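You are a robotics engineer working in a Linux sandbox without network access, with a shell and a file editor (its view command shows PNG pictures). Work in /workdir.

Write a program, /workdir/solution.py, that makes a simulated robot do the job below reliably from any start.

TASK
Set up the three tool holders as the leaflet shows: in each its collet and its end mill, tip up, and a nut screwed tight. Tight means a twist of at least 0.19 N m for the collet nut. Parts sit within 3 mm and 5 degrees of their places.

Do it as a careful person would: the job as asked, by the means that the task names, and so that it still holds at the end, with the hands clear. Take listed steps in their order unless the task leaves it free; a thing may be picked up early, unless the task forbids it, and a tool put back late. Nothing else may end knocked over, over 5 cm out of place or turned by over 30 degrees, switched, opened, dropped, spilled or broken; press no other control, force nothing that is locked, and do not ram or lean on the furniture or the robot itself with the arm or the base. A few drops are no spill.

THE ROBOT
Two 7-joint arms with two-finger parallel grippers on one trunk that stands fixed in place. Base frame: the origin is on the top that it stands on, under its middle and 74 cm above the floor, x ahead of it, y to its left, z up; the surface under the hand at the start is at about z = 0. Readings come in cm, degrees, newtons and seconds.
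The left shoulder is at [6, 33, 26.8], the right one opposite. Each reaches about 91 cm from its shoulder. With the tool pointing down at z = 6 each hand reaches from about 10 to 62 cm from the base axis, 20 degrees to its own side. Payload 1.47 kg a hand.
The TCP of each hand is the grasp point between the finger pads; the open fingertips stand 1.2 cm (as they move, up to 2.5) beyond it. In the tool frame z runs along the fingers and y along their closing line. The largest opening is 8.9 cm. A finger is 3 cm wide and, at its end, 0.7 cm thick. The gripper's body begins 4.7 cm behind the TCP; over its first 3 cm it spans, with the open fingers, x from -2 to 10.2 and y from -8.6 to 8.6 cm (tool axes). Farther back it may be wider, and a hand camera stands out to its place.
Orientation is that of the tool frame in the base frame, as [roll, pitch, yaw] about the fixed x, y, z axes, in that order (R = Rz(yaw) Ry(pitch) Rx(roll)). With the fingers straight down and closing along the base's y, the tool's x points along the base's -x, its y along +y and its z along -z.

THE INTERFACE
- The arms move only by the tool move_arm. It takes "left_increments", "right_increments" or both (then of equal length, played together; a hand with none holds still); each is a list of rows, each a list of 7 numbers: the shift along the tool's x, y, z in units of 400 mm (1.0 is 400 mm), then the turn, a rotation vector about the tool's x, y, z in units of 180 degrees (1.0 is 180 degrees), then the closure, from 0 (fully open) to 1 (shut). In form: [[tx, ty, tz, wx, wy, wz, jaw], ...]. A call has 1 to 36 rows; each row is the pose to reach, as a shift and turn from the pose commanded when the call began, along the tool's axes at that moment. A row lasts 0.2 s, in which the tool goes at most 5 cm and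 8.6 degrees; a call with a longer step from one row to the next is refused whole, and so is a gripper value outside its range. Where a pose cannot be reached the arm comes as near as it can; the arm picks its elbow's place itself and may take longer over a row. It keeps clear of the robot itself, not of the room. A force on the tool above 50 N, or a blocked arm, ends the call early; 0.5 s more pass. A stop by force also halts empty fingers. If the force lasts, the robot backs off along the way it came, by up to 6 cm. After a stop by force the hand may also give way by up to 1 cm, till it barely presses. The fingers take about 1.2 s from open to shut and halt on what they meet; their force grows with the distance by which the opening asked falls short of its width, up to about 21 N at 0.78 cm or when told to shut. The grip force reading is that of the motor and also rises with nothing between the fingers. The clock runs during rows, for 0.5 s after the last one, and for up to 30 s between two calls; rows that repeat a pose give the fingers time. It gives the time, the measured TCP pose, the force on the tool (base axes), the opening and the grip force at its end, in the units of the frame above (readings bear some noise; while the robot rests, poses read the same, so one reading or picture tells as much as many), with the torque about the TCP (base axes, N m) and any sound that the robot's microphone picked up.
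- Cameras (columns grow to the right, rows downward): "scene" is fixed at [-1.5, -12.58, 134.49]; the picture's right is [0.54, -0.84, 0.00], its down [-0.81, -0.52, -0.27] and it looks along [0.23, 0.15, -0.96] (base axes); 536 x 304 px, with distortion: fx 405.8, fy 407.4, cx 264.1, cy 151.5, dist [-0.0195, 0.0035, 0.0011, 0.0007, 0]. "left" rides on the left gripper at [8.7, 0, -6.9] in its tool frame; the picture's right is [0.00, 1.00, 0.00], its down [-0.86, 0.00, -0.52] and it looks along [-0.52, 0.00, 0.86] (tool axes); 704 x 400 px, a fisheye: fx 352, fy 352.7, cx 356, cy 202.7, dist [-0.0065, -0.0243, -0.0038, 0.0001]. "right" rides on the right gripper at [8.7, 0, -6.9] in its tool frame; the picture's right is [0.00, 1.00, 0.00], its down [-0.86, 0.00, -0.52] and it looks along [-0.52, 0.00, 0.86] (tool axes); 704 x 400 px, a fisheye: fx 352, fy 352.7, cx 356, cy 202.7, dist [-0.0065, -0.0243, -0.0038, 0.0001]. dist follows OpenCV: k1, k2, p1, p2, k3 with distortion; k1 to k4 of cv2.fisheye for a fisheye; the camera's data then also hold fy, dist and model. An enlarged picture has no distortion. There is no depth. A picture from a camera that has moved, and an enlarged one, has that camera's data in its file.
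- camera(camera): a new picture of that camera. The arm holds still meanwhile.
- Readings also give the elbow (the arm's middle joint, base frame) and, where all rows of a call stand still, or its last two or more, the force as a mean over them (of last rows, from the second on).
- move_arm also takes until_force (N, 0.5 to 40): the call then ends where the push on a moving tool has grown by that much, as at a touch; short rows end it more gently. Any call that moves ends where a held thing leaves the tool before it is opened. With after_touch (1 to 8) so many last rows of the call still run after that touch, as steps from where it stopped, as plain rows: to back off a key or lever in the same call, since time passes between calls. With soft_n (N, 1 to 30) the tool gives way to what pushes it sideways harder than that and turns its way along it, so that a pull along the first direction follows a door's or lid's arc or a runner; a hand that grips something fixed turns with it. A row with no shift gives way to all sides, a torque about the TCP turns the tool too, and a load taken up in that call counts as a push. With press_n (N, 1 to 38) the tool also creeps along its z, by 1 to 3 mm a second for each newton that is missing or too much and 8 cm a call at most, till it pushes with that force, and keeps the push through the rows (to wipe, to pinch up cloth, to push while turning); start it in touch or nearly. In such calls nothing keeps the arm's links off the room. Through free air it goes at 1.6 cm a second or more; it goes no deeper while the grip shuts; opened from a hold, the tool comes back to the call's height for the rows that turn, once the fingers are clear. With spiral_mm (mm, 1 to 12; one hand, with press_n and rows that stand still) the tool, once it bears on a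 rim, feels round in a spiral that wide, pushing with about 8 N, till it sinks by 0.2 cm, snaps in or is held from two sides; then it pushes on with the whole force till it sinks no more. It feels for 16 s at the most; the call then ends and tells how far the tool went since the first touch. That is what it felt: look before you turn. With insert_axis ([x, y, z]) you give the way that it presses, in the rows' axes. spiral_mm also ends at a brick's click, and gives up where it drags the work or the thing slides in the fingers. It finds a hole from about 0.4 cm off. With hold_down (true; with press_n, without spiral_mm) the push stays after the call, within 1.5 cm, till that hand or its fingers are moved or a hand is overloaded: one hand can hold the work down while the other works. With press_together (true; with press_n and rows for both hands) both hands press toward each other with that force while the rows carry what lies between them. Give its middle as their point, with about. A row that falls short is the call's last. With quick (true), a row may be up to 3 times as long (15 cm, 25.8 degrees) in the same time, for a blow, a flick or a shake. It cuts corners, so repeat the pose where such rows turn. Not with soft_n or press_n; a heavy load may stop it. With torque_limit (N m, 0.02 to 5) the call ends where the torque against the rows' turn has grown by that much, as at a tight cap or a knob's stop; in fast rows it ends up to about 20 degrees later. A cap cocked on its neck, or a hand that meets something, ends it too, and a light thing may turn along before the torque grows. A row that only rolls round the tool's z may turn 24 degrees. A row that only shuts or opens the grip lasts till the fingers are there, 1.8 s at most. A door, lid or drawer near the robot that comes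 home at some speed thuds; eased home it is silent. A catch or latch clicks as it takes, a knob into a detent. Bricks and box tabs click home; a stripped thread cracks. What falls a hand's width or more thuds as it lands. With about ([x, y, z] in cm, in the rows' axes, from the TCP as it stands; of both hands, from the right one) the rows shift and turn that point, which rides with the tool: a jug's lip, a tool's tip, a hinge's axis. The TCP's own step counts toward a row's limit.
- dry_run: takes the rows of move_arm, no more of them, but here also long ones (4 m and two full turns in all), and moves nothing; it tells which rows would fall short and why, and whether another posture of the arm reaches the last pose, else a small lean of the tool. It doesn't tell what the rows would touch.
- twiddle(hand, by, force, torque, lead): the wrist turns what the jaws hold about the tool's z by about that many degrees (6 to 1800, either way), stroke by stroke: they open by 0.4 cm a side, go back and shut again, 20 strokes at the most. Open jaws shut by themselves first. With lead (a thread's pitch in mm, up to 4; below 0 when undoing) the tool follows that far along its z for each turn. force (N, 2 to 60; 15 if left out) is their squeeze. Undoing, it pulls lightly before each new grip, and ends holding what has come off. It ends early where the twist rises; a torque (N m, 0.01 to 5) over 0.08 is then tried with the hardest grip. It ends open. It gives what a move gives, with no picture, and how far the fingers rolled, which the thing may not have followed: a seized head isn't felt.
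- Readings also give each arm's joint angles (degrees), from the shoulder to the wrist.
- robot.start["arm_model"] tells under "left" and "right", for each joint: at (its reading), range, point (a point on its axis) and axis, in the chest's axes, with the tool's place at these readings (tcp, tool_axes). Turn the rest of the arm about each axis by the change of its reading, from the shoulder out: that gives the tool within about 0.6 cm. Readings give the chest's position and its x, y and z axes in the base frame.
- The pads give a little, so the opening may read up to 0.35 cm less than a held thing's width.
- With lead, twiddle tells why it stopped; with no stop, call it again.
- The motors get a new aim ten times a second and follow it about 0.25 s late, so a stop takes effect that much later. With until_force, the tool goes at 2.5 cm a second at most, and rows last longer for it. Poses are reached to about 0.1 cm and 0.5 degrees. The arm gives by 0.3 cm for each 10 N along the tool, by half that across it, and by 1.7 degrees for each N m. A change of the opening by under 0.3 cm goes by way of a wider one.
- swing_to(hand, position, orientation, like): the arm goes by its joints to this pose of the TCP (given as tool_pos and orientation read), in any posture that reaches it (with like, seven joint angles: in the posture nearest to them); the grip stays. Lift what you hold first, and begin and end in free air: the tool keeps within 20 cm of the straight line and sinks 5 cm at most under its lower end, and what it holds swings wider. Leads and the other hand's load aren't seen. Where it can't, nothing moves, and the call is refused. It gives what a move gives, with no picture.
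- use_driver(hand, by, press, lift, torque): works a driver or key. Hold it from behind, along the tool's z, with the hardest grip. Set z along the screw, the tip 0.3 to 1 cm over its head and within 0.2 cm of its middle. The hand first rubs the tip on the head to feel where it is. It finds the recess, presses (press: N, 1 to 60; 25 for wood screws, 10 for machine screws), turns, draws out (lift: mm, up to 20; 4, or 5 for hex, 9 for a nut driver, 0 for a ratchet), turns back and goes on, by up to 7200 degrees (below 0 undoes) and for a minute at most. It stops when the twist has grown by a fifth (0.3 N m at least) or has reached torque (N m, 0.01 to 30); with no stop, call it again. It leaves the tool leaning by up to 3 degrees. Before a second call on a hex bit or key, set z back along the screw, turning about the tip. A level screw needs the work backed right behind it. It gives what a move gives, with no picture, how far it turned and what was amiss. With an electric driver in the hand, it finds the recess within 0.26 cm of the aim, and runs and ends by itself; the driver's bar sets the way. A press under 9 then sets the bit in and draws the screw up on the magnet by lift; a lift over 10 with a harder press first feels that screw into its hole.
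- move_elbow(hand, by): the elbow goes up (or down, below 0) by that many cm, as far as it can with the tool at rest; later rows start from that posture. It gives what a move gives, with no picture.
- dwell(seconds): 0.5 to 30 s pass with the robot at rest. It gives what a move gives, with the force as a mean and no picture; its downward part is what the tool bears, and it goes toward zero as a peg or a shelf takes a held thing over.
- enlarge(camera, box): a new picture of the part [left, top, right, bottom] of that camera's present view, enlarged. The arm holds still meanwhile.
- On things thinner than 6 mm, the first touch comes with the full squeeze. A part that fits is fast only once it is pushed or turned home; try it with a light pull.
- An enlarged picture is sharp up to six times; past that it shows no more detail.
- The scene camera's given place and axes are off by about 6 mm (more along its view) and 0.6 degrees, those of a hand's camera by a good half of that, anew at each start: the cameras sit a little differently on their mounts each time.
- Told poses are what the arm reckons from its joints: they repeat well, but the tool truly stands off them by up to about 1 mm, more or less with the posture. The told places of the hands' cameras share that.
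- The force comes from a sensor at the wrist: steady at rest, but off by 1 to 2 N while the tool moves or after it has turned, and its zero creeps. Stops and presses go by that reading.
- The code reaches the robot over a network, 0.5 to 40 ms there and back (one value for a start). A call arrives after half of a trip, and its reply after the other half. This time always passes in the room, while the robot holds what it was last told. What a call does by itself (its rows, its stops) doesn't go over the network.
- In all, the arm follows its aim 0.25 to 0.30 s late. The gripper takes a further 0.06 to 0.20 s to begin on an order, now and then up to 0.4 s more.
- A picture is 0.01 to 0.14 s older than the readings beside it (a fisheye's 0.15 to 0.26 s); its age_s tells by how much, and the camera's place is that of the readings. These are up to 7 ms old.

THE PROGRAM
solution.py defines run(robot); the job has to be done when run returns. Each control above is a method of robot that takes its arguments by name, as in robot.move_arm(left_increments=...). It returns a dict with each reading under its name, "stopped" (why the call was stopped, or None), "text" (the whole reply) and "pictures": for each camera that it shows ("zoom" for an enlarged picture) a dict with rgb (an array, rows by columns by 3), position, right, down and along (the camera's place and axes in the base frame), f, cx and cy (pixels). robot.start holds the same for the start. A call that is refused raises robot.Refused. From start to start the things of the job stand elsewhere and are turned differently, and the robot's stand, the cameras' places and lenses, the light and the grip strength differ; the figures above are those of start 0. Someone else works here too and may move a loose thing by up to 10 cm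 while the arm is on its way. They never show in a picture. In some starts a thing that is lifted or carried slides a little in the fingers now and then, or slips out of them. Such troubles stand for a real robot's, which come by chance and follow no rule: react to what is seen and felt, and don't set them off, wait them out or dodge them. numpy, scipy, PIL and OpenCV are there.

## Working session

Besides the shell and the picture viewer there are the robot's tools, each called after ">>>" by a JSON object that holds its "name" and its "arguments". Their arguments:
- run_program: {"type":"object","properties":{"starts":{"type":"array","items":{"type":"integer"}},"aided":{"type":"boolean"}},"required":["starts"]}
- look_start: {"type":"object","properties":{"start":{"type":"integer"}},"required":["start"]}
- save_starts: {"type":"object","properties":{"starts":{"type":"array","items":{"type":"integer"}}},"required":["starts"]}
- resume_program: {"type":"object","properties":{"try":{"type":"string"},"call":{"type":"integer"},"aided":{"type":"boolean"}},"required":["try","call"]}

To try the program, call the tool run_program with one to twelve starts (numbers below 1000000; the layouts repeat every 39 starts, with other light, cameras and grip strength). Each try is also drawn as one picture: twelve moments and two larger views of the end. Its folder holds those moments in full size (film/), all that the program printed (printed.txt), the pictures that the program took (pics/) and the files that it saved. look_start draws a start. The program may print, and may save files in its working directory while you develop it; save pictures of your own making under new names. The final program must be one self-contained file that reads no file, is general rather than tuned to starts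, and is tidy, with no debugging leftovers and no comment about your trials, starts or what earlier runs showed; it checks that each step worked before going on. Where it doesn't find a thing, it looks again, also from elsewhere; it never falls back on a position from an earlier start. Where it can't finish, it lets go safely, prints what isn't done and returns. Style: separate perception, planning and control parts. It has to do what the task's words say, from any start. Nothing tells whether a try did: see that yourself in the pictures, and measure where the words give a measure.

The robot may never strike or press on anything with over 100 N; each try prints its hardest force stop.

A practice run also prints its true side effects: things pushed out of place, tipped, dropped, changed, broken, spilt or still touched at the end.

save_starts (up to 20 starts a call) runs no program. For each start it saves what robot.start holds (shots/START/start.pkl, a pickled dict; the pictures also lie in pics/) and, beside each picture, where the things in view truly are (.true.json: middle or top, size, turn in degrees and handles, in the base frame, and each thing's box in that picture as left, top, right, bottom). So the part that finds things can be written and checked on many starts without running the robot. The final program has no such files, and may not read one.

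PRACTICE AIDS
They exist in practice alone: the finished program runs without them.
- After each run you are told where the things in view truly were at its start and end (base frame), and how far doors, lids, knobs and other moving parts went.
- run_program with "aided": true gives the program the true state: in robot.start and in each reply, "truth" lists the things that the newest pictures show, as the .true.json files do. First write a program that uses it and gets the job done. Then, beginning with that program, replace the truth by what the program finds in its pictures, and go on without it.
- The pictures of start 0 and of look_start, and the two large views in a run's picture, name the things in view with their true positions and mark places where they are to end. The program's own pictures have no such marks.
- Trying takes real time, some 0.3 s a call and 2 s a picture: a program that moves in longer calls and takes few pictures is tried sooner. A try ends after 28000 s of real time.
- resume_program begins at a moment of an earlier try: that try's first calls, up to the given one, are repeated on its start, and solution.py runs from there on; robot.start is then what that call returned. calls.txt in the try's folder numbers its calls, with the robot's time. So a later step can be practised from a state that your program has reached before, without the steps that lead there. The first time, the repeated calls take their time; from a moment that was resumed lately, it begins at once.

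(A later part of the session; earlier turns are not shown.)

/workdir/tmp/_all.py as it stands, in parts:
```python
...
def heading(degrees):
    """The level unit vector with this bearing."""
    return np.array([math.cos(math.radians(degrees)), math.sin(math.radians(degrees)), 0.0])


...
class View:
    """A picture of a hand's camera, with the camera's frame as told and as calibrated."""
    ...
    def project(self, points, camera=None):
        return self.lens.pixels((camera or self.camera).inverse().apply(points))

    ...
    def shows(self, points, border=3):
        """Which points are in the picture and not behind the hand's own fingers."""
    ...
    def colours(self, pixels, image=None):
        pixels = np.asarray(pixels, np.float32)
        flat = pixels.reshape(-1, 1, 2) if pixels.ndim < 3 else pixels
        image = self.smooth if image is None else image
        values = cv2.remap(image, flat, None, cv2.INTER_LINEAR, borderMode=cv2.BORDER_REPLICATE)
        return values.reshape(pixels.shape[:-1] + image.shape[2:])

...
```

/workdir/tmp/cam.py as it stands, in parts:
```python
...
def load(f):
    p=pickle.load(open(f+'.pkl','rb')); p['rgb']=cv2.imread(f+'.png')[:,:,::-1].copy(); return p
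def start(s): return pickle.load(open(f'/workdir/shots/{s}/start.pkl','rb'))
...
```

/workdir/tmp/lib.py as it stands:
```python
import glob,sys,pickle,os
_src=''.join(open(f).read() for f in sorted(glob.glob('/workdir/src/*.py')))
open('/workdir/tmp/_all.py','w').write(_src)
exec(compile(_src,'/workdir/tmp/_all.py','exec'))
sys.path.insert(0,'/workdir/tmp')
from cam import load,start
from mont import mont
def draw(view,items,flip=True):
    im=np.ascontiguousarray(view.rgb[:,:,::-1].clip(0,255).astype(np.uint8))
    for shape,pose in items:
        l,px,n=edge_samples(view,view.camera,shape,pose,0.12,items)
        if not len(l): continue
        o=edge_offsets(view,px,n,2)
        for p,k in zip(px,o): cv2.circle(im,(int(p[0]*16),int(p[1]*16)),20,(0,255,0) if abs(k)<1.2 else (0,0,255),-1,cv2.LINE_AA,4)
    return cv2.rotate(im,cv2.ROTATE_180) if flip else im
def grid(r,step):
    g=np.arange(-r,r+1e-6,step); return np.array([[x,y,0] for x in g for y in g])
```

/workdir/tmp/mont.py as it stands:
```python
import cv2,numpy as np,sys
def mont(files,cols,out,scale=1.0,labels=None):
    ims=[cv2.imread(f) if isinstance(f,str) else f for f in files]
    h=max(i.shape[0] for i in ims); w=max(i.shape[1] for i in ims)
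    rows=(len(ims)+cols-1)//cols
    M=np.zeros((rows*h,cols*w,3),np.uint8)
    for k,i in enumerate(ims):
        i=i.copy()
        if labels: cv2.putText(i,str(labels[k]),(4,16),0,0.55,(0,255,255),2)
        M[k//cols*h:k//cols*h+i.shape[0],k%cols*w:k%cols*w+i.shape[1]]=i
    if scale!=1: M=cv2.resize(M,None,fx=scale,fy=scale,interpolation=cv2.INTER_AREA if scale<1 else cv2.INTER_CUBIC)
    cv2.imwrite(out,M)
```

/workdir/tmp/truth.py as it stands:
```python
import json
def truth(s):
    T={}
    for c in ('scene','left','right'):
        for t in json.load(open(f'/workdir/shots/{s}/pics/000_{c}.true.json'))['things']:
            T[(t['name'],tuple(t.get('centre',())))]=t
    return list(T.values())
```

>>> {"name": "run_program", "arguments": {"starts": [9,14,34,38], "aided": true}}

```text
start 9: the program ran to its end; ended at 23 s after 39 calls; force stops 0; side effects: none; picture: runs/011_start9/film.png
truly, at the start (base frame, cm): setting block middle [17.6, 3.6, 6.7], turned 89.0 degrees; small collet middle [48.9, 29.4, 2.1], turned 150.0 degrees; small end mill middle [28.4, -16.4, 4.6], turned -87.0 degrees; medium collet middle [48.8, 15.5, 2.1], turned 36.0 degrees; medium end mill middle [35.5, -19.1, 5.0], turned -87.0 degrees; large collet middle [34.3, 18.6, 1.5], turned -180.0 degrees; large end mill middle [42.6, -21.7, 5.4], turned -87.0 degrees; collet nut middle [45.0, 43.2, 1.1], turned 142.0 degrees; collet nut middle [44.4, 22.0, 1.6], turned -104.0 degrees; collet nut middle [28.9, 43.2, 1.1], turned -166.0 degrees; end mill board middle [35.1, -19.1, 1.7], turned -87.0 degrees; blue t-shirt middle [61.9, -34.3, 4.4], its own corners (two of the hem, then the upper outer ends) [[61.8, -22.0, 0.2], [62.6, -36.2, 0.1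], [52.3, -24.1, 0.1], [67.6, -27.1, 0.1]], the middle of its top edge [58.5, -47.9, 0.5], 13% lying open; leaflet middle [62.6, 6.1, 13.3], turned -90.0 degrees; collet board middle [33.5, 30.5, 0.9], turned -90.0 degrees
truly, at the end (base frame, cm): setting block middle [17.6, 3.6, 6.7], turned 89.0 degrees; small collet middle [48.9, 29.4, 2.1], turned 150.0 degrees; small end mill middle [28.4, -16.4, 4.6], turned -87.0 degrees; medium collet middle [48.8, 15.5, 2.1], turned 36.0 degrees; medium end mill middle [35.5, -19.1, 5.0], turned -87.0 degrees; large collet middle [34.3, 18.6, 1.5], turned -180.0 degrees; large end mill middle [42.6, -21.7, 5.4], turned -87.0 degrees; collet nut middle [45.0, 43.2, 1.1], turned 142.0 degrees; collet nut middle [44.4, 22.0, 1.6], turned -104.0 degrees; collet nut middle [28.9, 43.2, 1.1], turned -166.0 degrees; collet board middle [33.5, 30.5, 0.9], turned -90.0 degrees; end mill board middle [35.1, -19.1, 1.7], turned -87.0 degrees; grey t-shirt middle [61.4, 45.2, 5.4], its own corners (two of the hem, then the upper outer ends) [[58.5, 36.4, 0.2], [60.3, 41.2, 0.1], [67.5, 34.9, 1.7], [65.7, 38.0, 0.5]], the middle of its top edge [61.9, 48.2, 9.8], 10% lying open; blue t-shirt middle [61.9, -34.3, 4.4], its own corners (two of the hem, then the upper outer ends) [[61.8, -22.0, 0.2], [62.6, -36.2, 0.1], [52.3, -24.1, 0.1], [67.6, -27.1, 0.1]], the middle of its top edge [58.5, -47.9, 0.5], 13% lying open

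start 14: the program ran to its end; ended at 24 s after 38 calls; force stops 0; side effects: none; picture: runs/011_start14/film.png
truly, at the start (base frame, cm): setting block middle [24.1, -4.3, 6.7], turned -165.0 degrees; small collet middle [22.7, 15.1, 2.9], turned -34.0 degrees; small end mill middle [26.9, -26.5, 4.6], turned -90.0 degrees; medium collet middle [48.1, 14.5, 2.1], turned -165.0 degrees; medium end mill middle [33.9, -29.5, 5.0], turned -90.0 degrees; large collet middle [48.3, 22.5, 2.1], turned -98.0 degrees; large end mill middle [40.9, -32.5, 5.4], turned -90.0 degrees; collet nut middle [41.7, 33.8, 1.1], turned 27.0 degrees; collet nut middle [40.6, 17.3, 2.0], turned 155.0 degrees; collet nut middle [19.2, 22.4, 1.1], turned -109.0 degrees; leaflet middle [65.3, -0.6, 13.3], turned -86.0 degrees; end mill board middle [33.5, -29.5, 1.7], turned -90.0 degrees; blue t-shirt middle [61.9, -44.3, 4.4], its own corners (two of the hem, then the upper outer ends) [[61.8, -32.0, 0.2], [62.6, -46.2, 0.1], [52.3, -34.1, 0.1], [67.6, -37.1, 0.1]], the middle of its top edge [58.5, -57.9, 0.5], 13% lying open; collet board middle [33.5, 20.5, 0.9], turned -90.0 degrees
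truly, at the end (base frame, cm): setting block middle [24.1, -4.3, 6.7], turned -165.0 degrees; small collet middle [22.7, 15.1, 2.9], turned -34.0 degrees; small end mill middle [26.9, -26.5, 4.6], turned -90.0 degrees; medium collet middle [48.1, 14.5, 2.1], turned -165.0 degrees; medium end mill middle [33.9, -29.5, 5.0], turned -90.0 degrees; large collet middle [48.3, 22.5, 2.1], turned -98.0 degrees; large end mill middle [40.9, -32.5, 5.4], turned -90.0 degrees; collet nut middle [41.7, 33.8, 1.1], turned 27.0 degrees; collet nut middle [40.6, 17.3, 2.0], turned 155.0 degrees; collet nut middle [19.2, 22.4, 1.1], turned -109.0 degrees; end mill board middle [33.5, -29.5, 1.7], turned -90.0 degrees; collet board middle [33.5, 20.5, 0.9], turned -90.0 degrees; grey t-shirt middle [61.4, 35.2, 5.4], its own corners (two of the hem, then the upper outer ends) [[58.5, 26.4, 0.2], [60.3, 31.2, 0.1], [67.5, 24.9, 1.7], [65.7, 28.0, 0.5]], the middle of its top edge [61.9, 38.2, 9.8], 10% lying open; blue t-shirt middle [61.9, -44.3, 4.4], its own corners (two of the hem, then the upper outer ends) [[61.8, -32.0, 0.2], [62.6, -46.2, 0.1], [52.3, -34.1, 0.1], [67.6, -37.1, 0.1]], the middle of its top edge [58.5, -57.9, 0.5], 13% lying open
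vias 2

start 34: the program ran to its end; ended at 23 s after 39 calls; force stops 0; side effects: none; picture: runs/011_start34/film.png
truly, at the start (base frame, cm): setting block middle [35.6, -4.7, 6.7], turned 109.0 degrees; small collet middle [17.6, 26.3, 2.1], turned -67.0 degrees; small end mill middle [26.9, -26.5, 4.6], turned -90.0 degrees; medium collet middle [28.3, 32.7, 1.5], turned -180.0 degrees; medium end mill middle [33.9, -29.5, 5.0], turned -90.0 degrees; large collet middle [34.0, 33.5, 1.5], turned 2.0 degrees; large end mill middle [40.9, -32.5, 5.4], turned -90.0 degrees; collet nut middle [25.9, 15.9, 2.0], turned 162.0 degrees; collet nut middle [41.5, 30.1, 1.7], turned -20.0 degrees; collet nut middle [47.4, 19.6, 1.1], turned 107.0 degrees; end mill board middle [33.5, -29.5, 1.7], turned -90.0 degrees; blue t-shirt middle [61.9, -44.3, 4.4], its own corners (two of the hem, then the upper outer ends) [[61.8, -32.0, 0.2], [62.6, -46.2, 0.1], [52.3, -34.1, 0.1], [67.6, -37.1, 0.1]], the middle of its top edge [58.5, -57.9, 0.5], 13% lying open; collet board middle [33.5, 20.5, 0.9], turned -90.0 degrees; leaflet middle [64.0, 0.9, 13.3], turned -95.0 degrees
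truly, at the end (base frame, cm): setting block middle [35.6, -4.7, 6.7], turned 109.0 degrees; small collet middle [17.6, 26.3, 2.1], turned -67.0 degrees; small end mill middle [26.9, -26.5, 4.6], turned -90.0 degrees; medium collet middle [28.3, 32.7, 1.5], turned -180.0 degrees; medium end mill middle [33.9, -29.5, 5.0], turned -90.0 degrees; large collet middle [34.0, 33.5, 1.5], turned 2.0 degrees; large end mill middle [40.9, -32.5, 5.4], turned -90.0 degrees; collet nut middle [25.9, 15.9, 2.0], turned 162.0 degrees; collet nut middle [41.5, 30.1, 1.7], turned -20.0 degrees; collet nut middle [47.4, 19.6, 1.1], turned 107.0 degrees; end mill board middle [33.5, -29.5, 1.7], turned -90.0 degrees; collet board middle [33.5, 20.5, 0.9], turned -90.0 degrees; grey t-shirt middle [61.4, 35.2, 5.4], its own corners (two of the hem, then the upper outer ends) [[58.5, 26.4, 0.2], [60.3, 31.2, 0.1], [67.5, 24.9, 1.7], [65.7, 28.0, 0.5]], the middle of its top edge [61.9, 38.2, 9.8], 10% lying open; blue t-shirt middle [61.9, -44.3, 4.4], its own corners (two of the hem, then the upper outer ends) [[61.8, -32.0, 0.2], [62.6, -46.2, 0.1], [52.3, -34.1, 0.1], [67.6, -37.1, 0.1]], the middle of its top edge [58.5, -57.9, 0.5], 13% lying open

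start 38: the program ran to its end; ended at 26 s after 36 calls; force stops 0; side effects: none; picture: runs/011_start38/film.png
truly, at the start (base frame, cm): setting block middle [26.9, -10.0, 6.7], turned -90.0 degrees; small collet middle [13.9, 12.2, 1.5], turned -91.0 degrees; small end mill middle [21.7, -31.2, 4.6], turned -94.0 degrees; medium collet middle [31.3, 5.3, 2.3], turned -142.0 degrees; medium end mill middle [28.5, -34.6, 5.0], turned -94.0 degrees; large collet middle [14.0, -12.3, 2.1], turned 13.0 degrees; large end mill middle [35.3, -38.1, 5.4], turned -94.0 degrees; collet nut middle [12.1, 4.0, 1.1], turned -53.0 degrees; collet nut middle [16.4, 26.5, 1.1], turned -82.0 degrees; collet nut middle [42.8, -10.0, 1.1], turned 24.0 degrees; leaflet middle [60.1, -8.5, 13.3], turned -86.0 degrees; end mill board middle [28.1, -34.6, 1.7], turned -94.0 degrees; collet board middle [28.5, 15.5, 0.9], turned -90.0 degrees; blue t-shirt middle [56.9, -49.3, 4.4], its own corners (two of the hem, then the upper outer ends) [[56.8, -37.0, 0.2], [57.6, -51.2, 0.1], [47.3, -39.2, 0.1], [62.6, -42.2, 0.1]], the middle of its top edge [53.5, -63.0, 0.5], 13% lying open; grey t-shirt middle [56.4, 30.2, 5.4], its own corners (two of the hem, then the upper outer ends) [[53.5, 21.4, 0.2], [55.3, 26.2, 0.1], [62.6, 19.9, 1.7], [60.7, 22.9, 0.5]], the middle of its top edge [56.9, 33.1, 9.8], 10% lying open
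truly, at the end (base frame, cm): setting block middle [26.9, -10.0, 6.7], turned -90.0 degrees; small collet middle [13.9, 12.2, 1.5], turned -91.0 degrees; small end mill middle [21.7, -31.2, 4.6], turned -94.0 degrees; medium collet middle [31.3, 5.3, 2.3], turned -142.0 degrees; medium end mill middle [28.5, -34.6, 5.0], turned -94.0 degrees; large collet middle [14.0, -12.3, 2.1], turned 13.0 degrees; large end mill middle [35.3, -38.1, 5.4], turned -94.0 degrees; collet nut middle [12.1, 4.0, 1.1], turned -53.0 degrees; collet nut middle [16.4, 26.5, 1.1], turned -82.0 degrees; collet nut middle [42.8, -10.0, 1.1], turned 24.0 degrees; end mill board middle [28.1, -34.6, 1.7], turned -94.0 degrees; grey t-shirt middle [56.4, 30.2, 5.4], its own corners (two of the hem, then the upper outer ends) [[53.5, 21.4, 0.2], [55.3, 26.2, 0.1], [62.6, 19.9, 1.7], [60.7, 22.9, 0.5]], the middle of its top edge [56.9, 33.1, 9.8], 10% lying open; collet board middle [28.5, 15.5, 0.9], turned -90.0 degrees; blue t-shirt middle [56.9, -49.3, 4.4], its own corners (two of the hem, then the upper outer ends) [[56.8, -37.0, 0.2], [57.6, -51.2, 0.1], [47.3, -39.2, 0.1], [62.6, -42.2, 0.1]], the middle of its top edge [53.5, -63.0, 0.5], 13% lying open; leaflet middle [60.1, -8.5, 13.3], turned -86.0 degrees
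```

```bash
ls /workdir/runs
```

```text
002_start1
004_start0
005_start0
006_start4
007_start0
008_start0
009_start0
010_start0
011_start14
011_start34
011_start38
011_start9
```

```bash
cd /workdir; python3 - <<'E'
exec(open('tmp/lib.py').read())
mont([f'runs/011_start38/w_{n}.png' for n in ('L0','L1','L2','L3','R0','R1','R2')]+['runs/011_start9/w_L1.png'],2,'tmp/a.png',1)
E
ls -la --time-style=full-iso runs/011_start*/w_L0.png runs/011_start*/truth.pkl runs/011_start38/pics | head -20
```

```text
-rw-r--r-- 1 agent agent   2507 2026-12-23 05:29:44.212632324 +0000 runs/011_start14/truth.pkl
-rw-r--r-- 1 agent agent 421879 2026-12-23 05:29:01.438074720 +0000 runs/011_start14/w_L0.png
-rw-r--r-- 1 agent agent   2507 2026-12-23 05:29:46.054227818 +0000 runs/011_start34/truth.pkl
-rw-r--r-- 1 agent agent 440782 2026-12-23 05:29:00.850074691 +0000 runs/011_start34/w_L0.png
-rw-r--r-- 1 agent agent   2470 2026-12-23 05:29:46.590568077 +0000 runs/011_start38/truth.pkl
-rw-r--r-- 1 agent agent 458934 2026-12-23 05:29:04.822074881 +0000 runs/011_start38/w_L0.png
-rw-r--r-- 1 agent agent   2507 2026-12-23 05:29:44.895366521 +0000 runs/011_start9/truth.pkl
-rw-r--r-- 1 agent agent 438209 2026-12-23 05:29:02.574074774 +0000 runs/011_start9/w_L0.png

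runs/011_start38/pics:
total 13316
drwxr-xr-x 2 agent agent   4096 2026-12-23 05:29:46.544575928 +0000 .
drwxr-xr-x 4 agent agent   4096 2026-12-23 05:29:54.178077241 +0000 ..
-rw-r--r-- 1 agent agent    268 1970-01-01 00:00:00.000000000 +0000 000_left.json
-rw-r--r-- 1 agent agent 436257 1970-01-01 00:00:00.000000000 +0000 000_left.png
-rw-r--r-- 1 agent agent    272 1970-01-01 00:00:00.000000000 +0000 000_right.json
-rw-r--r-- 1 agent agent 419881 1970-01-01 00:00:00.000000000 +0000 000_right.png
-rw-r--r-- 1 agent agent    273 1970-01-01 00:00:00.000000000 +0000 000_scene.json
-rw-r--r-- 1 agent agent 263444 1970-01-01 00:00:00.000000000 +0000 000_scene.png
-rw-r--r-- 1 agent agent    270 1970-01-01 00:00:00.000000000 +0000 005_left.json
```

View /workdir/tmp/a.png

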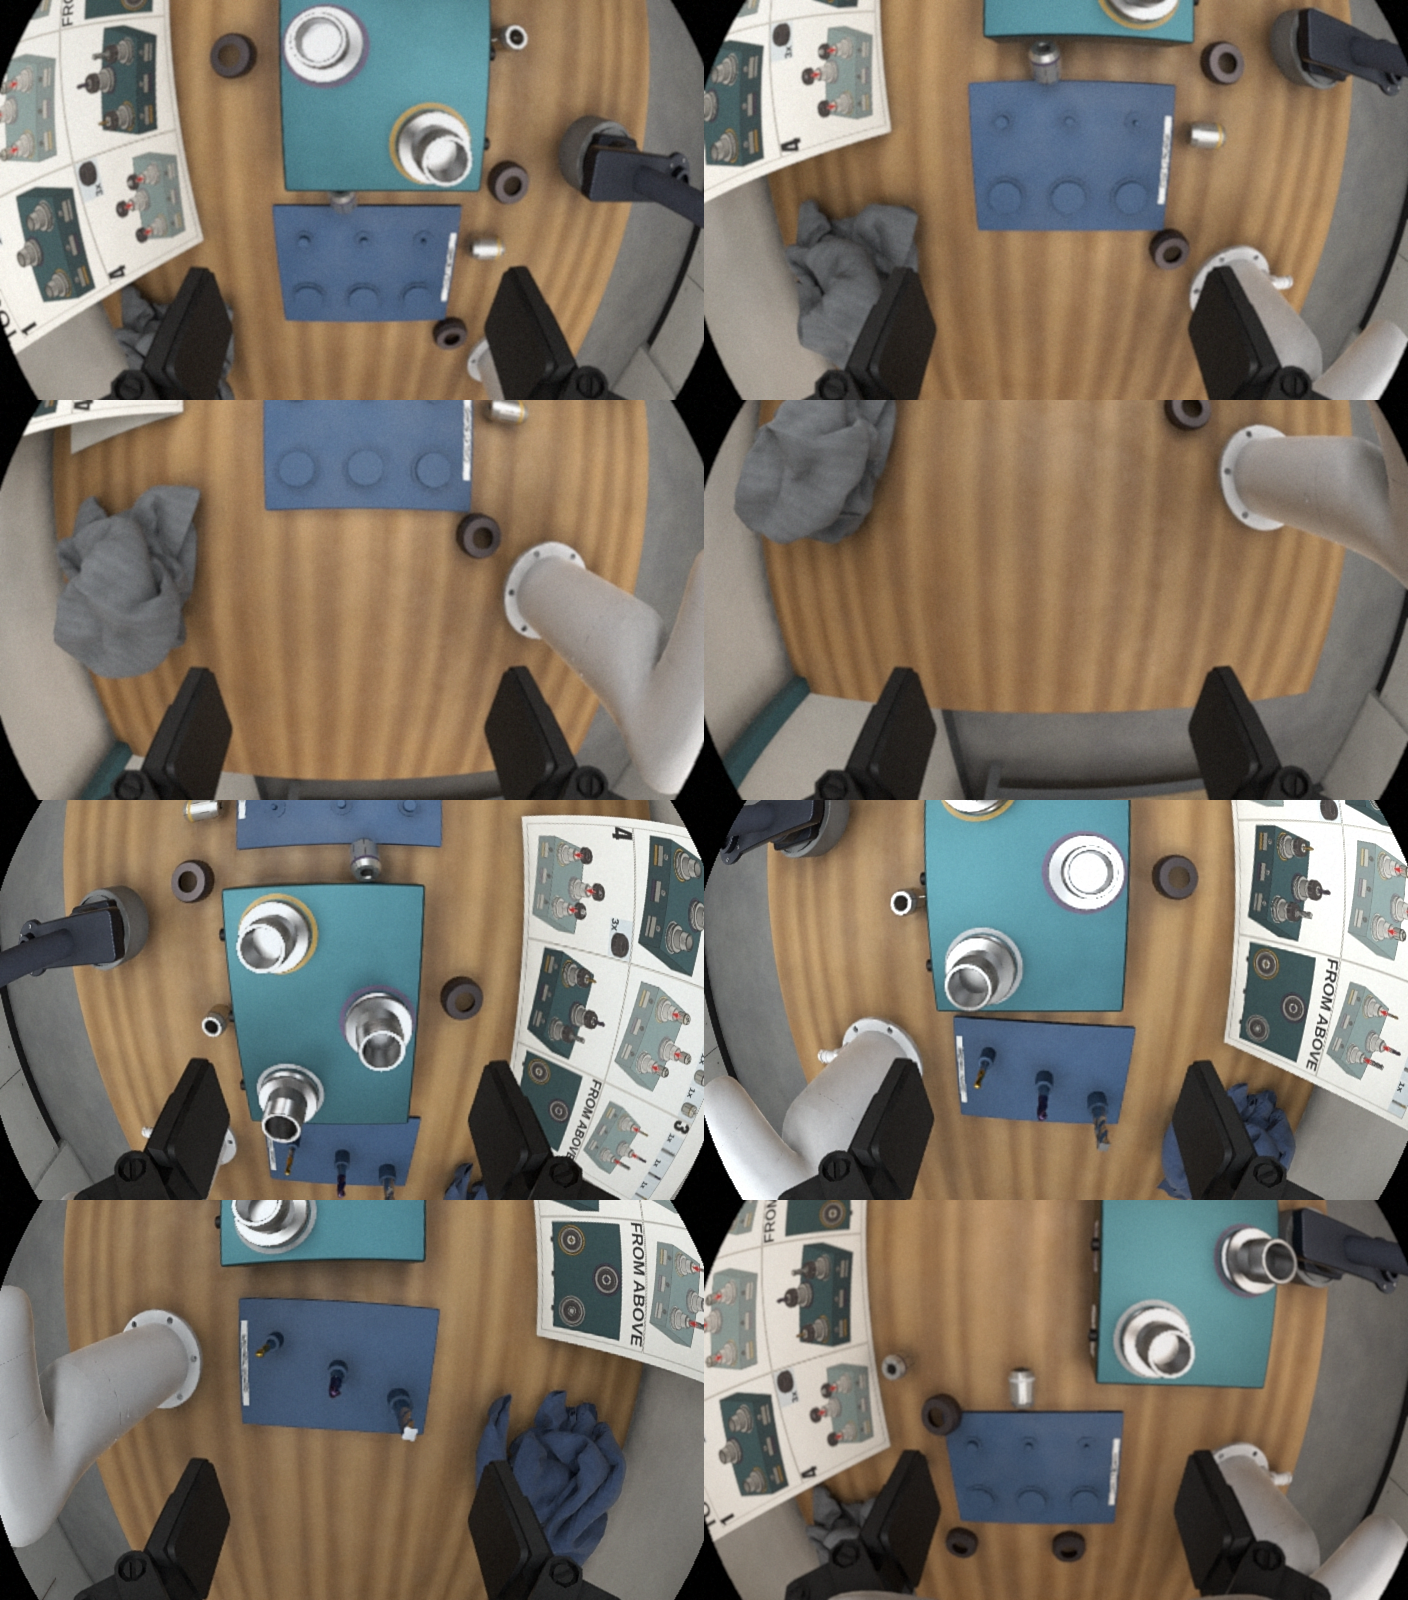

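```bash
cd /workdir; cat >> tmp/lib.py <<'E'
from truth import truth
def vload(f,he=np.zeros(6)):
    p=load(f); v=View(p,he,p.get('width',p.get('read',{}).get('x'))); v.extra=p.get('extra'); v.name=f; return v
def wides(d): return [vload(f[:-4]) for f in sorted(glob.glob(d+'/w_*.pkl'))]
np.set_printoptions(suppress=True,precision=2,linewidth=200)
E
python3 - <<'E'
exec(open('tmp/lib.py').read())
rows=[]
for s in range(40):
    st=start(s); T={t['name']:t for t in truth(s)}
    for side in ('left','right'):
        v=View(st['pictures'][side],jaw_width=8.88)
        def med(P):
            P=P[v.shows(P,10)]
            if len(P)<15: return None
            return np.median(v.colours(v.project(P)),0)
        def rect(t,z,hx,hy):
            a=heading(t['yaw']); b=heading(t['yaw']+90)
            return np.array([np.r_[t['centre'][:2],z]+a*x+b*y for x in np.linspace(-hx,hx,15) for y in np.linspace(-hy,hy,15)])
        c=v.smooth.reshape(-1,3); m=(c[:,0]>c[:,1]*1.1)&(c[:,1]>c[:,2]*1.15)&(c.sum(1)>150)
        w=np.median(c[m],0) if m.sum()>5000 else None
        bl=med(rect(T['setting block'],7.4,12,8)) if 'setting block' in T else None
        bo=None
        for n in ('collet board','end mill board'):
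            if n in T and bo is None: bo=med(rect(T[n],.8,6,9))
        f=lambda c:'      --        ' if c is None else '%5.2f %5.2f %4d'%(np.log(c[0]/c[1]),np.log(c[2]/c[1]),c[1])
        if s%2==0: print(s,side[0],'wood',f(w),'| block',f(bl),'| board',f(bo))
E
```

```text
0 l wood  0.25 -0.38  113 | block -0.44  0.02  117 | board -0.24  0.25   91
0 r wood  0.26 -0.38  122 | block -0.35  0.02  103 | board -0.26  0.13   92
2 l wood  0.30 -0.38  103 | block -0.41  0.05  122 | board -0.20  0.25   87
2 r wood  0.25 -0.36  103 | block -0.42  0.05   82 | board -0.22  0.23   96
4 l wood  0.31 -0.40   97 | block       --         | board -0.20  0.23   77
4 r wood  0.28 -0.35  105 | block -0.33  0.06   82 | board -0.27  0.29   91
6 l wood  0.30 -0.44  103 | block -0.41  0.01  123 | board -0.21  0.19   90
6 r wood  0.28 -0.43  110 | block -0.40  0.02   95 | board -0.26  0.22   83
8 l wood  0.20 -0.31  111 | block -0.50  0.10  133 | board -0.31  0.30   97
8 r wood  0.20 -0.31  128 | block -0.46  0.05  129 | board -0.32  0.31  105
10 l wood  0.30 -0.37  103 | block -0.36  0.05  109 | board -0.20  0.25   89
10 r wood  0.30 -0.41  104 | block -0.33  0.02   85 | board -0.18  0.21  107
12 l wood  0.26 -0.37  109 | block -0.41  0.08  111 | board -0.23  0.25   95
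12 r wood  0.31 -0.38  105 | block -0.33  0.06   97 | board -0.20  0.24   86
14 l wood  0.24 -0.37  115 | block       --         | board -0.23  0.24   89
14 r wood  0.28 -0.37  116 | block -0.32  0.03   97 | board -0.24  0.27   89
16 l wood  0.27 -0.37  119 | block -0.43  0.06  132 | board -0.23  0.26  103
16 r wood  0.28 -0.37  126 | block -0.34  0.07  109 | board -0.25  0.25  101
18 l wood  0.30 -0.42   84 | block -0.37  0.04   96 | board -0.21  0.24   71
18 r wood  0.34 -0.40  108 | block       --         | board       --        
20 l wood  0.28 -0.45  113 | block -0.43  0.01  129 | board -0.21  0.18   89
20 r wood  0.30 -0.43  109 | block -0.36  0.01  110 | board -0.22  0.21   89
22 l wood  0.24 -0.35  104 | block -0.35  0.02  111 | board -0.26  0.27   90
22 r wood  0.27 -0.33  110 | block -0.34  0.05  111 | board -0.24  0.30   95
24 l wood  0.31 -0.36  109 | block -0.32  0.02  120 | board -0.19  0.26   97
24 r wood  0.24 -0.32  104 | block -0.42  0.07  101 | board -0.28  0.32   92
26 l wood  0.29 -0.40  103 | block -0.40  0.05  117 | board -0.21  0.22   87
26 r wood  0.30 -0.42  104 | block -0.33  0.02   87 | board -0.22  0.22   79
28 l wood  0.29 -0.40   99 | block -0.36  0.00  114 | board -0.21  0.22   94
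28 r wood  0.24 -0.39  104 | block -0.37  0.02   88 | board -0.35  0.03   85
30 l wood  0.34 -0.42   97 | block -0.32 -0.04  108 | board -0.17  0.22   78
30 r wood  0.34 -0.42  100 | block -0.29  0.00   67 | board -0.15  0.19   84
32 l wood  0.33 -0.40  111 | block       --         | board -0.16  0.21   95
32 r wood  0.28 -0.37  121 | block -0.24  0.06  101 | board -0.17  0.21  111
34 l wood  0.27 -0.38  117 | block -0.26  0.02  118 | board -0.22  0.25  103
34 r wood  0.28 -0.42  103 | block -0.25  0.00   91 | board -0.23  0.19   88
36 l wood  0.34 -0.38   96 | block       --         | board -0.15  0.23   72
36 r wood  0.27 -0.37   88 | block -0.28  0.04   72 | board -0.21  0.24   76
38 l wood  0.24 -0.34  129 | block       --         | board -0.26  0.26   91
38 r wood  0.24 -0.35  118 | block -0.30  0.08  101 | board -0.26  0.27  103
```

```bash
cd /workdir; cat > tmp/t5.py <<'E'
exec(open('/workdir/tmp/lib.py').read())
print(sorted(set((t['name'],tuple(t['size'])) for s in range(39) for t in truth(s) if 'size' in t and ('block' in t['name'] or 'board' in t['name'] or 'leaf' in t['name']))))
TINTS=np.array([[0.28,-0.39],[-0.37,0.04],[-0.23,0.24]])
def surfaces(v):
    logs=np.log(v.smooth+4); tint=logs[...,[0,2]]-logs[...,1:2]
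    woody=(np.linalg.norm(tint-TINTS[0],axis=-1)<.2)
    tint=tint-(np.median(tint[woody],0)-TINTS[0]); level=np.median(logs[...,1][woody])
    share=tint@TINTS.T/(TINTS**2).sum(1)
    off=np.linalg.norm(tint[...,None,:]-np.clip(share,.72,1.6)[...,None]*TINTS,axis=-1)
    lab=np.where(off.min(-1)<.09,off.argmin(-1),3)
    lab[(lab==0)&((logs[...,1]<level-.62)|(logs[...,1]>level+.5))]=3
    return lab
ims=[]
for s,n in ((38,'L0'),(38,'R0'),(9,'L1'),(9,'L2'),(34,'L2'),(14,'L1'),(14,'R2'),(34,'R1')):
    v=vload(f'runs/011_start{s}/w_{n}'); lab=surfaces(v)
    im=v.rgb[...,::-1].astype(np.uint8).copy(); im=(im*.5+np.array([[0,0,0],[0,90,0],[110,0,0],[0,0,127]])[lab]).astype(np.uint8); ims.append(im)
mont(ims,2,'tmp/a.png')
E
python3 tmp/t5.py
```

```text
[('collet board', (17.0, 22.0, 1.8)), ('end mill board', (15.0, 22.0, 3.4)), ('leaflet', (42.0, 19.3, 26.5)), ('setting block', (26.0, 19.1, 13.3))]
```

View /workdir/tmp/a.png

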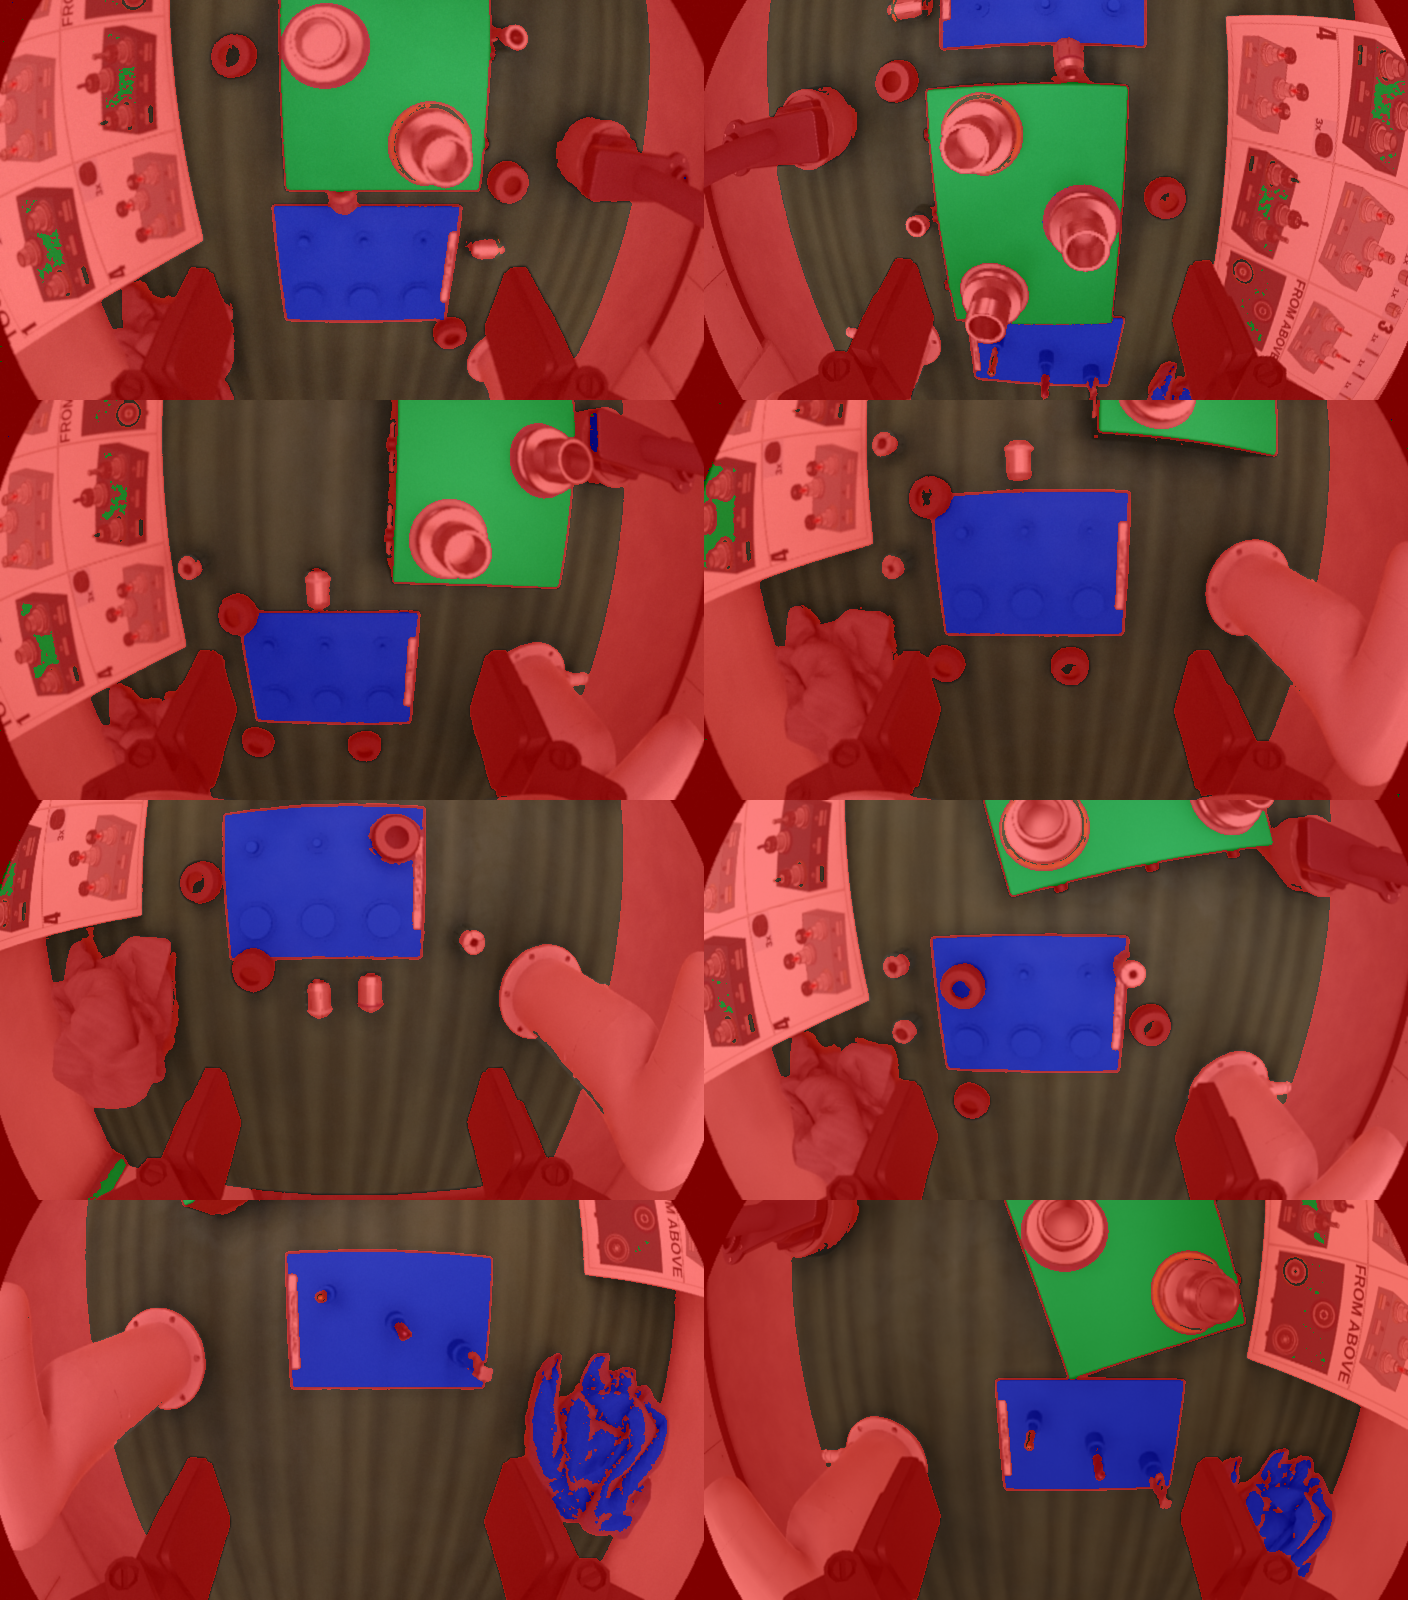

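```bash
cd /workdir; python3 - <<'E'
exec(open('tmp/lib.py').read())
F=[];L=[]
for s in (9,34,38,14):
    for f in sorted(glob.glob(f'runs/011_start{s}/z_*.pkl')):
        t=pickle.load(open(f,'rb'))['extra']
        if ('collet' in t['name'] and 'nut' not in t['name'] and (t['tilt']>3 or s==14)): F.append(f[:-4]+'.png'); L.append(f"{s} {t['name']} {t['tilt']} {t['yaw']}")
print(len(F)); mont(F[:16],4,'tmp/a.png',.55,L)
E
```

```text
13
```

View /workdir/tmp/a.png

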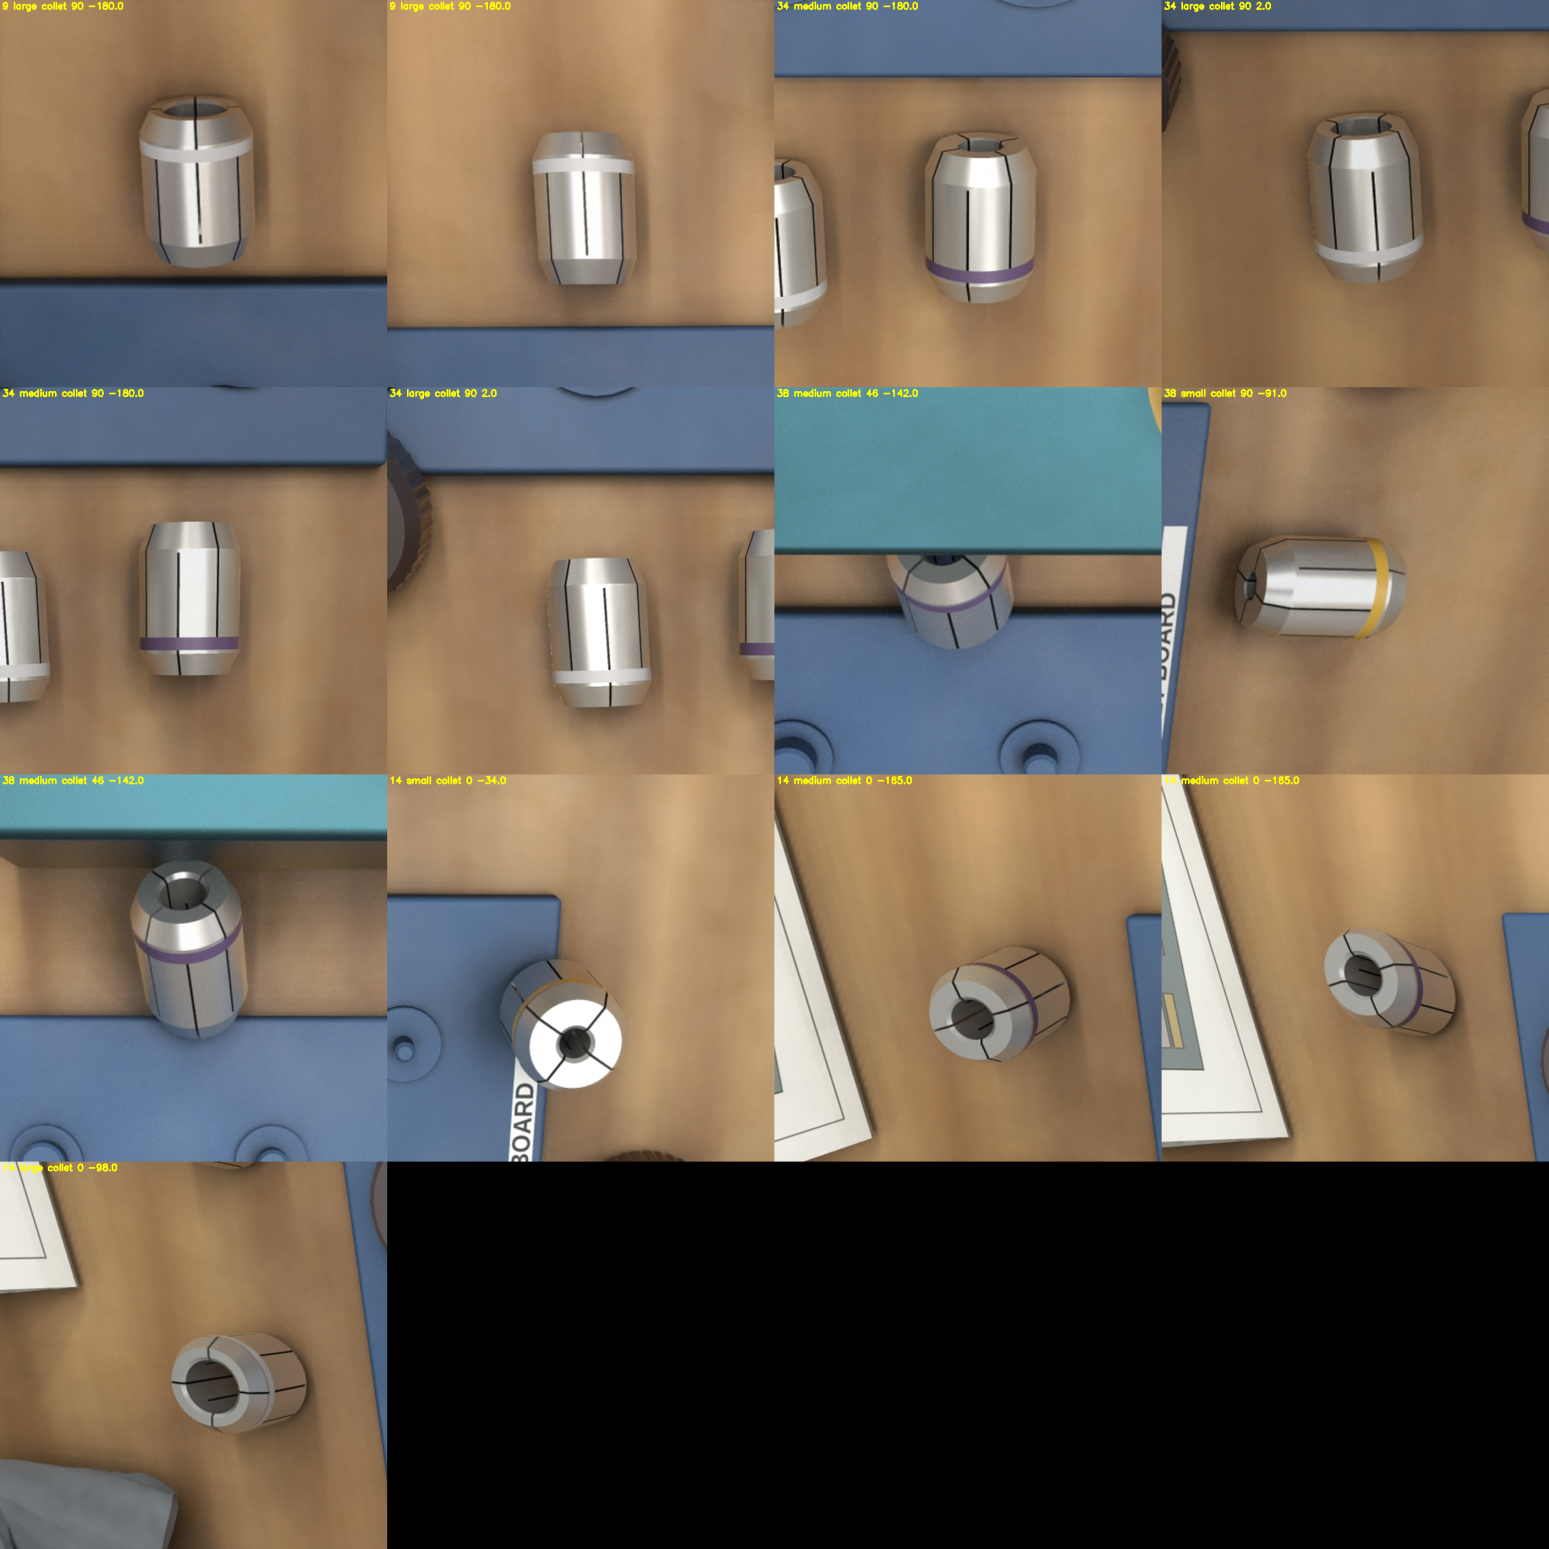

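```bash
cd /workdir; cat tmp/refine.py; cat > tmp/t6.py <<'E'
exec(open('/workdir/tmp/lib.py').read())
ims=[]
for s,n,name,z in ((9,'L2','collet board',.8),(38,'L1','collet board',.8),(14,'R2','end mill board',3.4),(38,'R2','end mill board',3.4)):
    v=vload(f'runs/011_start{s}/w_{n}'); t=[t for t in truth(s) if t['name']==name][0]
    g=np.arange(-13,13,1/25); a,b=heading(t['yaw']+90),heading(t['yaw']+180)
    P=np.r_[t['centre'][:2],z]+g[None,:,None]*a-g[:,None,None]*b
    im=v.colours(v.project(P),v.rgb)[...,::-1].clip(0,255).astype(np.uint8).copy()
    for k in range(-12,13,2):
        cv2.putText(im,str(k),(int((k+13)*25)-6,12),0,.4,(0,255,255)); cv2.putText(im,str(k),(0,int((13-k)*25)+4),0,.4,(0,255,255))
        for j in range(-12,13,2): cv2.circle(im,(int((k+13)*25),int((13-j)*25)),1,(0,255,255))
    ims.append(im)
    if 'mill' in name:
        for m in truth(s):
            if m['name'].endswith('end mill'): d=np.array(m['centre'])-t['centre']; print(m['name'],d@a,d@b)
mont(ims,2,'tmp/a.png')
E
python3 tmp/t6.py
```

```text
def refine_shape(V,section,rings,sides,pose,fix=(0,),iters=4):
    rings=[list(r) for r in rings]; poses=[pose]*len(V)
    for it in range(iters):
        S=Shape(section,rings,sides)
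        for i,v in enumerate(V):
            p=poses[i]; x,s=fit_edges(lambda x:[(v,v.camera,S,p.shifted(x))],[.05,.05,.05],(5,3,2,2) if it==0 else (2,2),0.08); poses[i]=p.shifted(x)
        rep=[]
        for k,(r,z) in enumerate(rings):
            S1=Shape(section,[(r,z)],[]); A=[];B=[];tot=0
            for v,p in zip(V,poses):
                l,px,n=edge_samples(v,v.camera,S1,p,0.06)
                if not len(l): continue
                o=edge_offsets(v,px,n,3); ok=np.isfinite(o); tot+=len(o)
                J=np.stack([((v.project(p.apply(l+d*1e-3))-px)*n).sum(1)*1e3 for d in (unit(l*[1,1,0]),UP)],1)
                A.append(J[ok]);B.append(o[ok])
            if not A: rep.append('none'); continue
            A=np.concatenate(A);B=np.concatenate(B); d=np.zeros(2)
            for soft in(3,2,1,.6,.6):
                w=1/(1+((B-A@d)/soft)**2)**2; d=np.linalg.solve(A.T@(A*w[:,None])+np.eye(2)*400,A.T@(w*B))
            rings[k]=[r+d[0],z+d[1]]; rep.append(f'({rings[k][0]:.3f},{rings[k][1]:.3f}) {np.sum(abs(B-A@d)<1)/tot:.2f}/{tot}')
    print(' | '.join(rep))
    for sd in sides:
        S1=Shape(section,[],[sd]); o=[]
        for v,p in zip(V,poses):
            try: l,px,n=edge_samples(v,v.camera,S1,p,0.06)
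            except ValueError: continue
            if len(l): o+=list(edge_offsets(v,px,n,4)/(((v.project(p.apply(l+unit(l*[1,1,0])*1e-3))-px)*n).sum(1)*1e3))
        print('  side',sd,np.nanpercentile(o,[25,50,75]).round(3),np.isfinite(o).mean().round(2))
    print('  shifts',[ (p.p-pose.p).round(3).tolist() for p in poses])
    return Shape(section,rings,sides),poses
small end mill -6.600000000000001 2.9999999999999996
medium end mill 0.3999999999999986 2.4492935982946976e-17
large end mill 7.399999999999999 -2.9999999999999996
small end mill -6.621581932392903 2.9452763389210026
medium end mill 0.3990256201039283 0.027902589497649993
large end mill 7.4266088199751685 -2.9892275649516833
```

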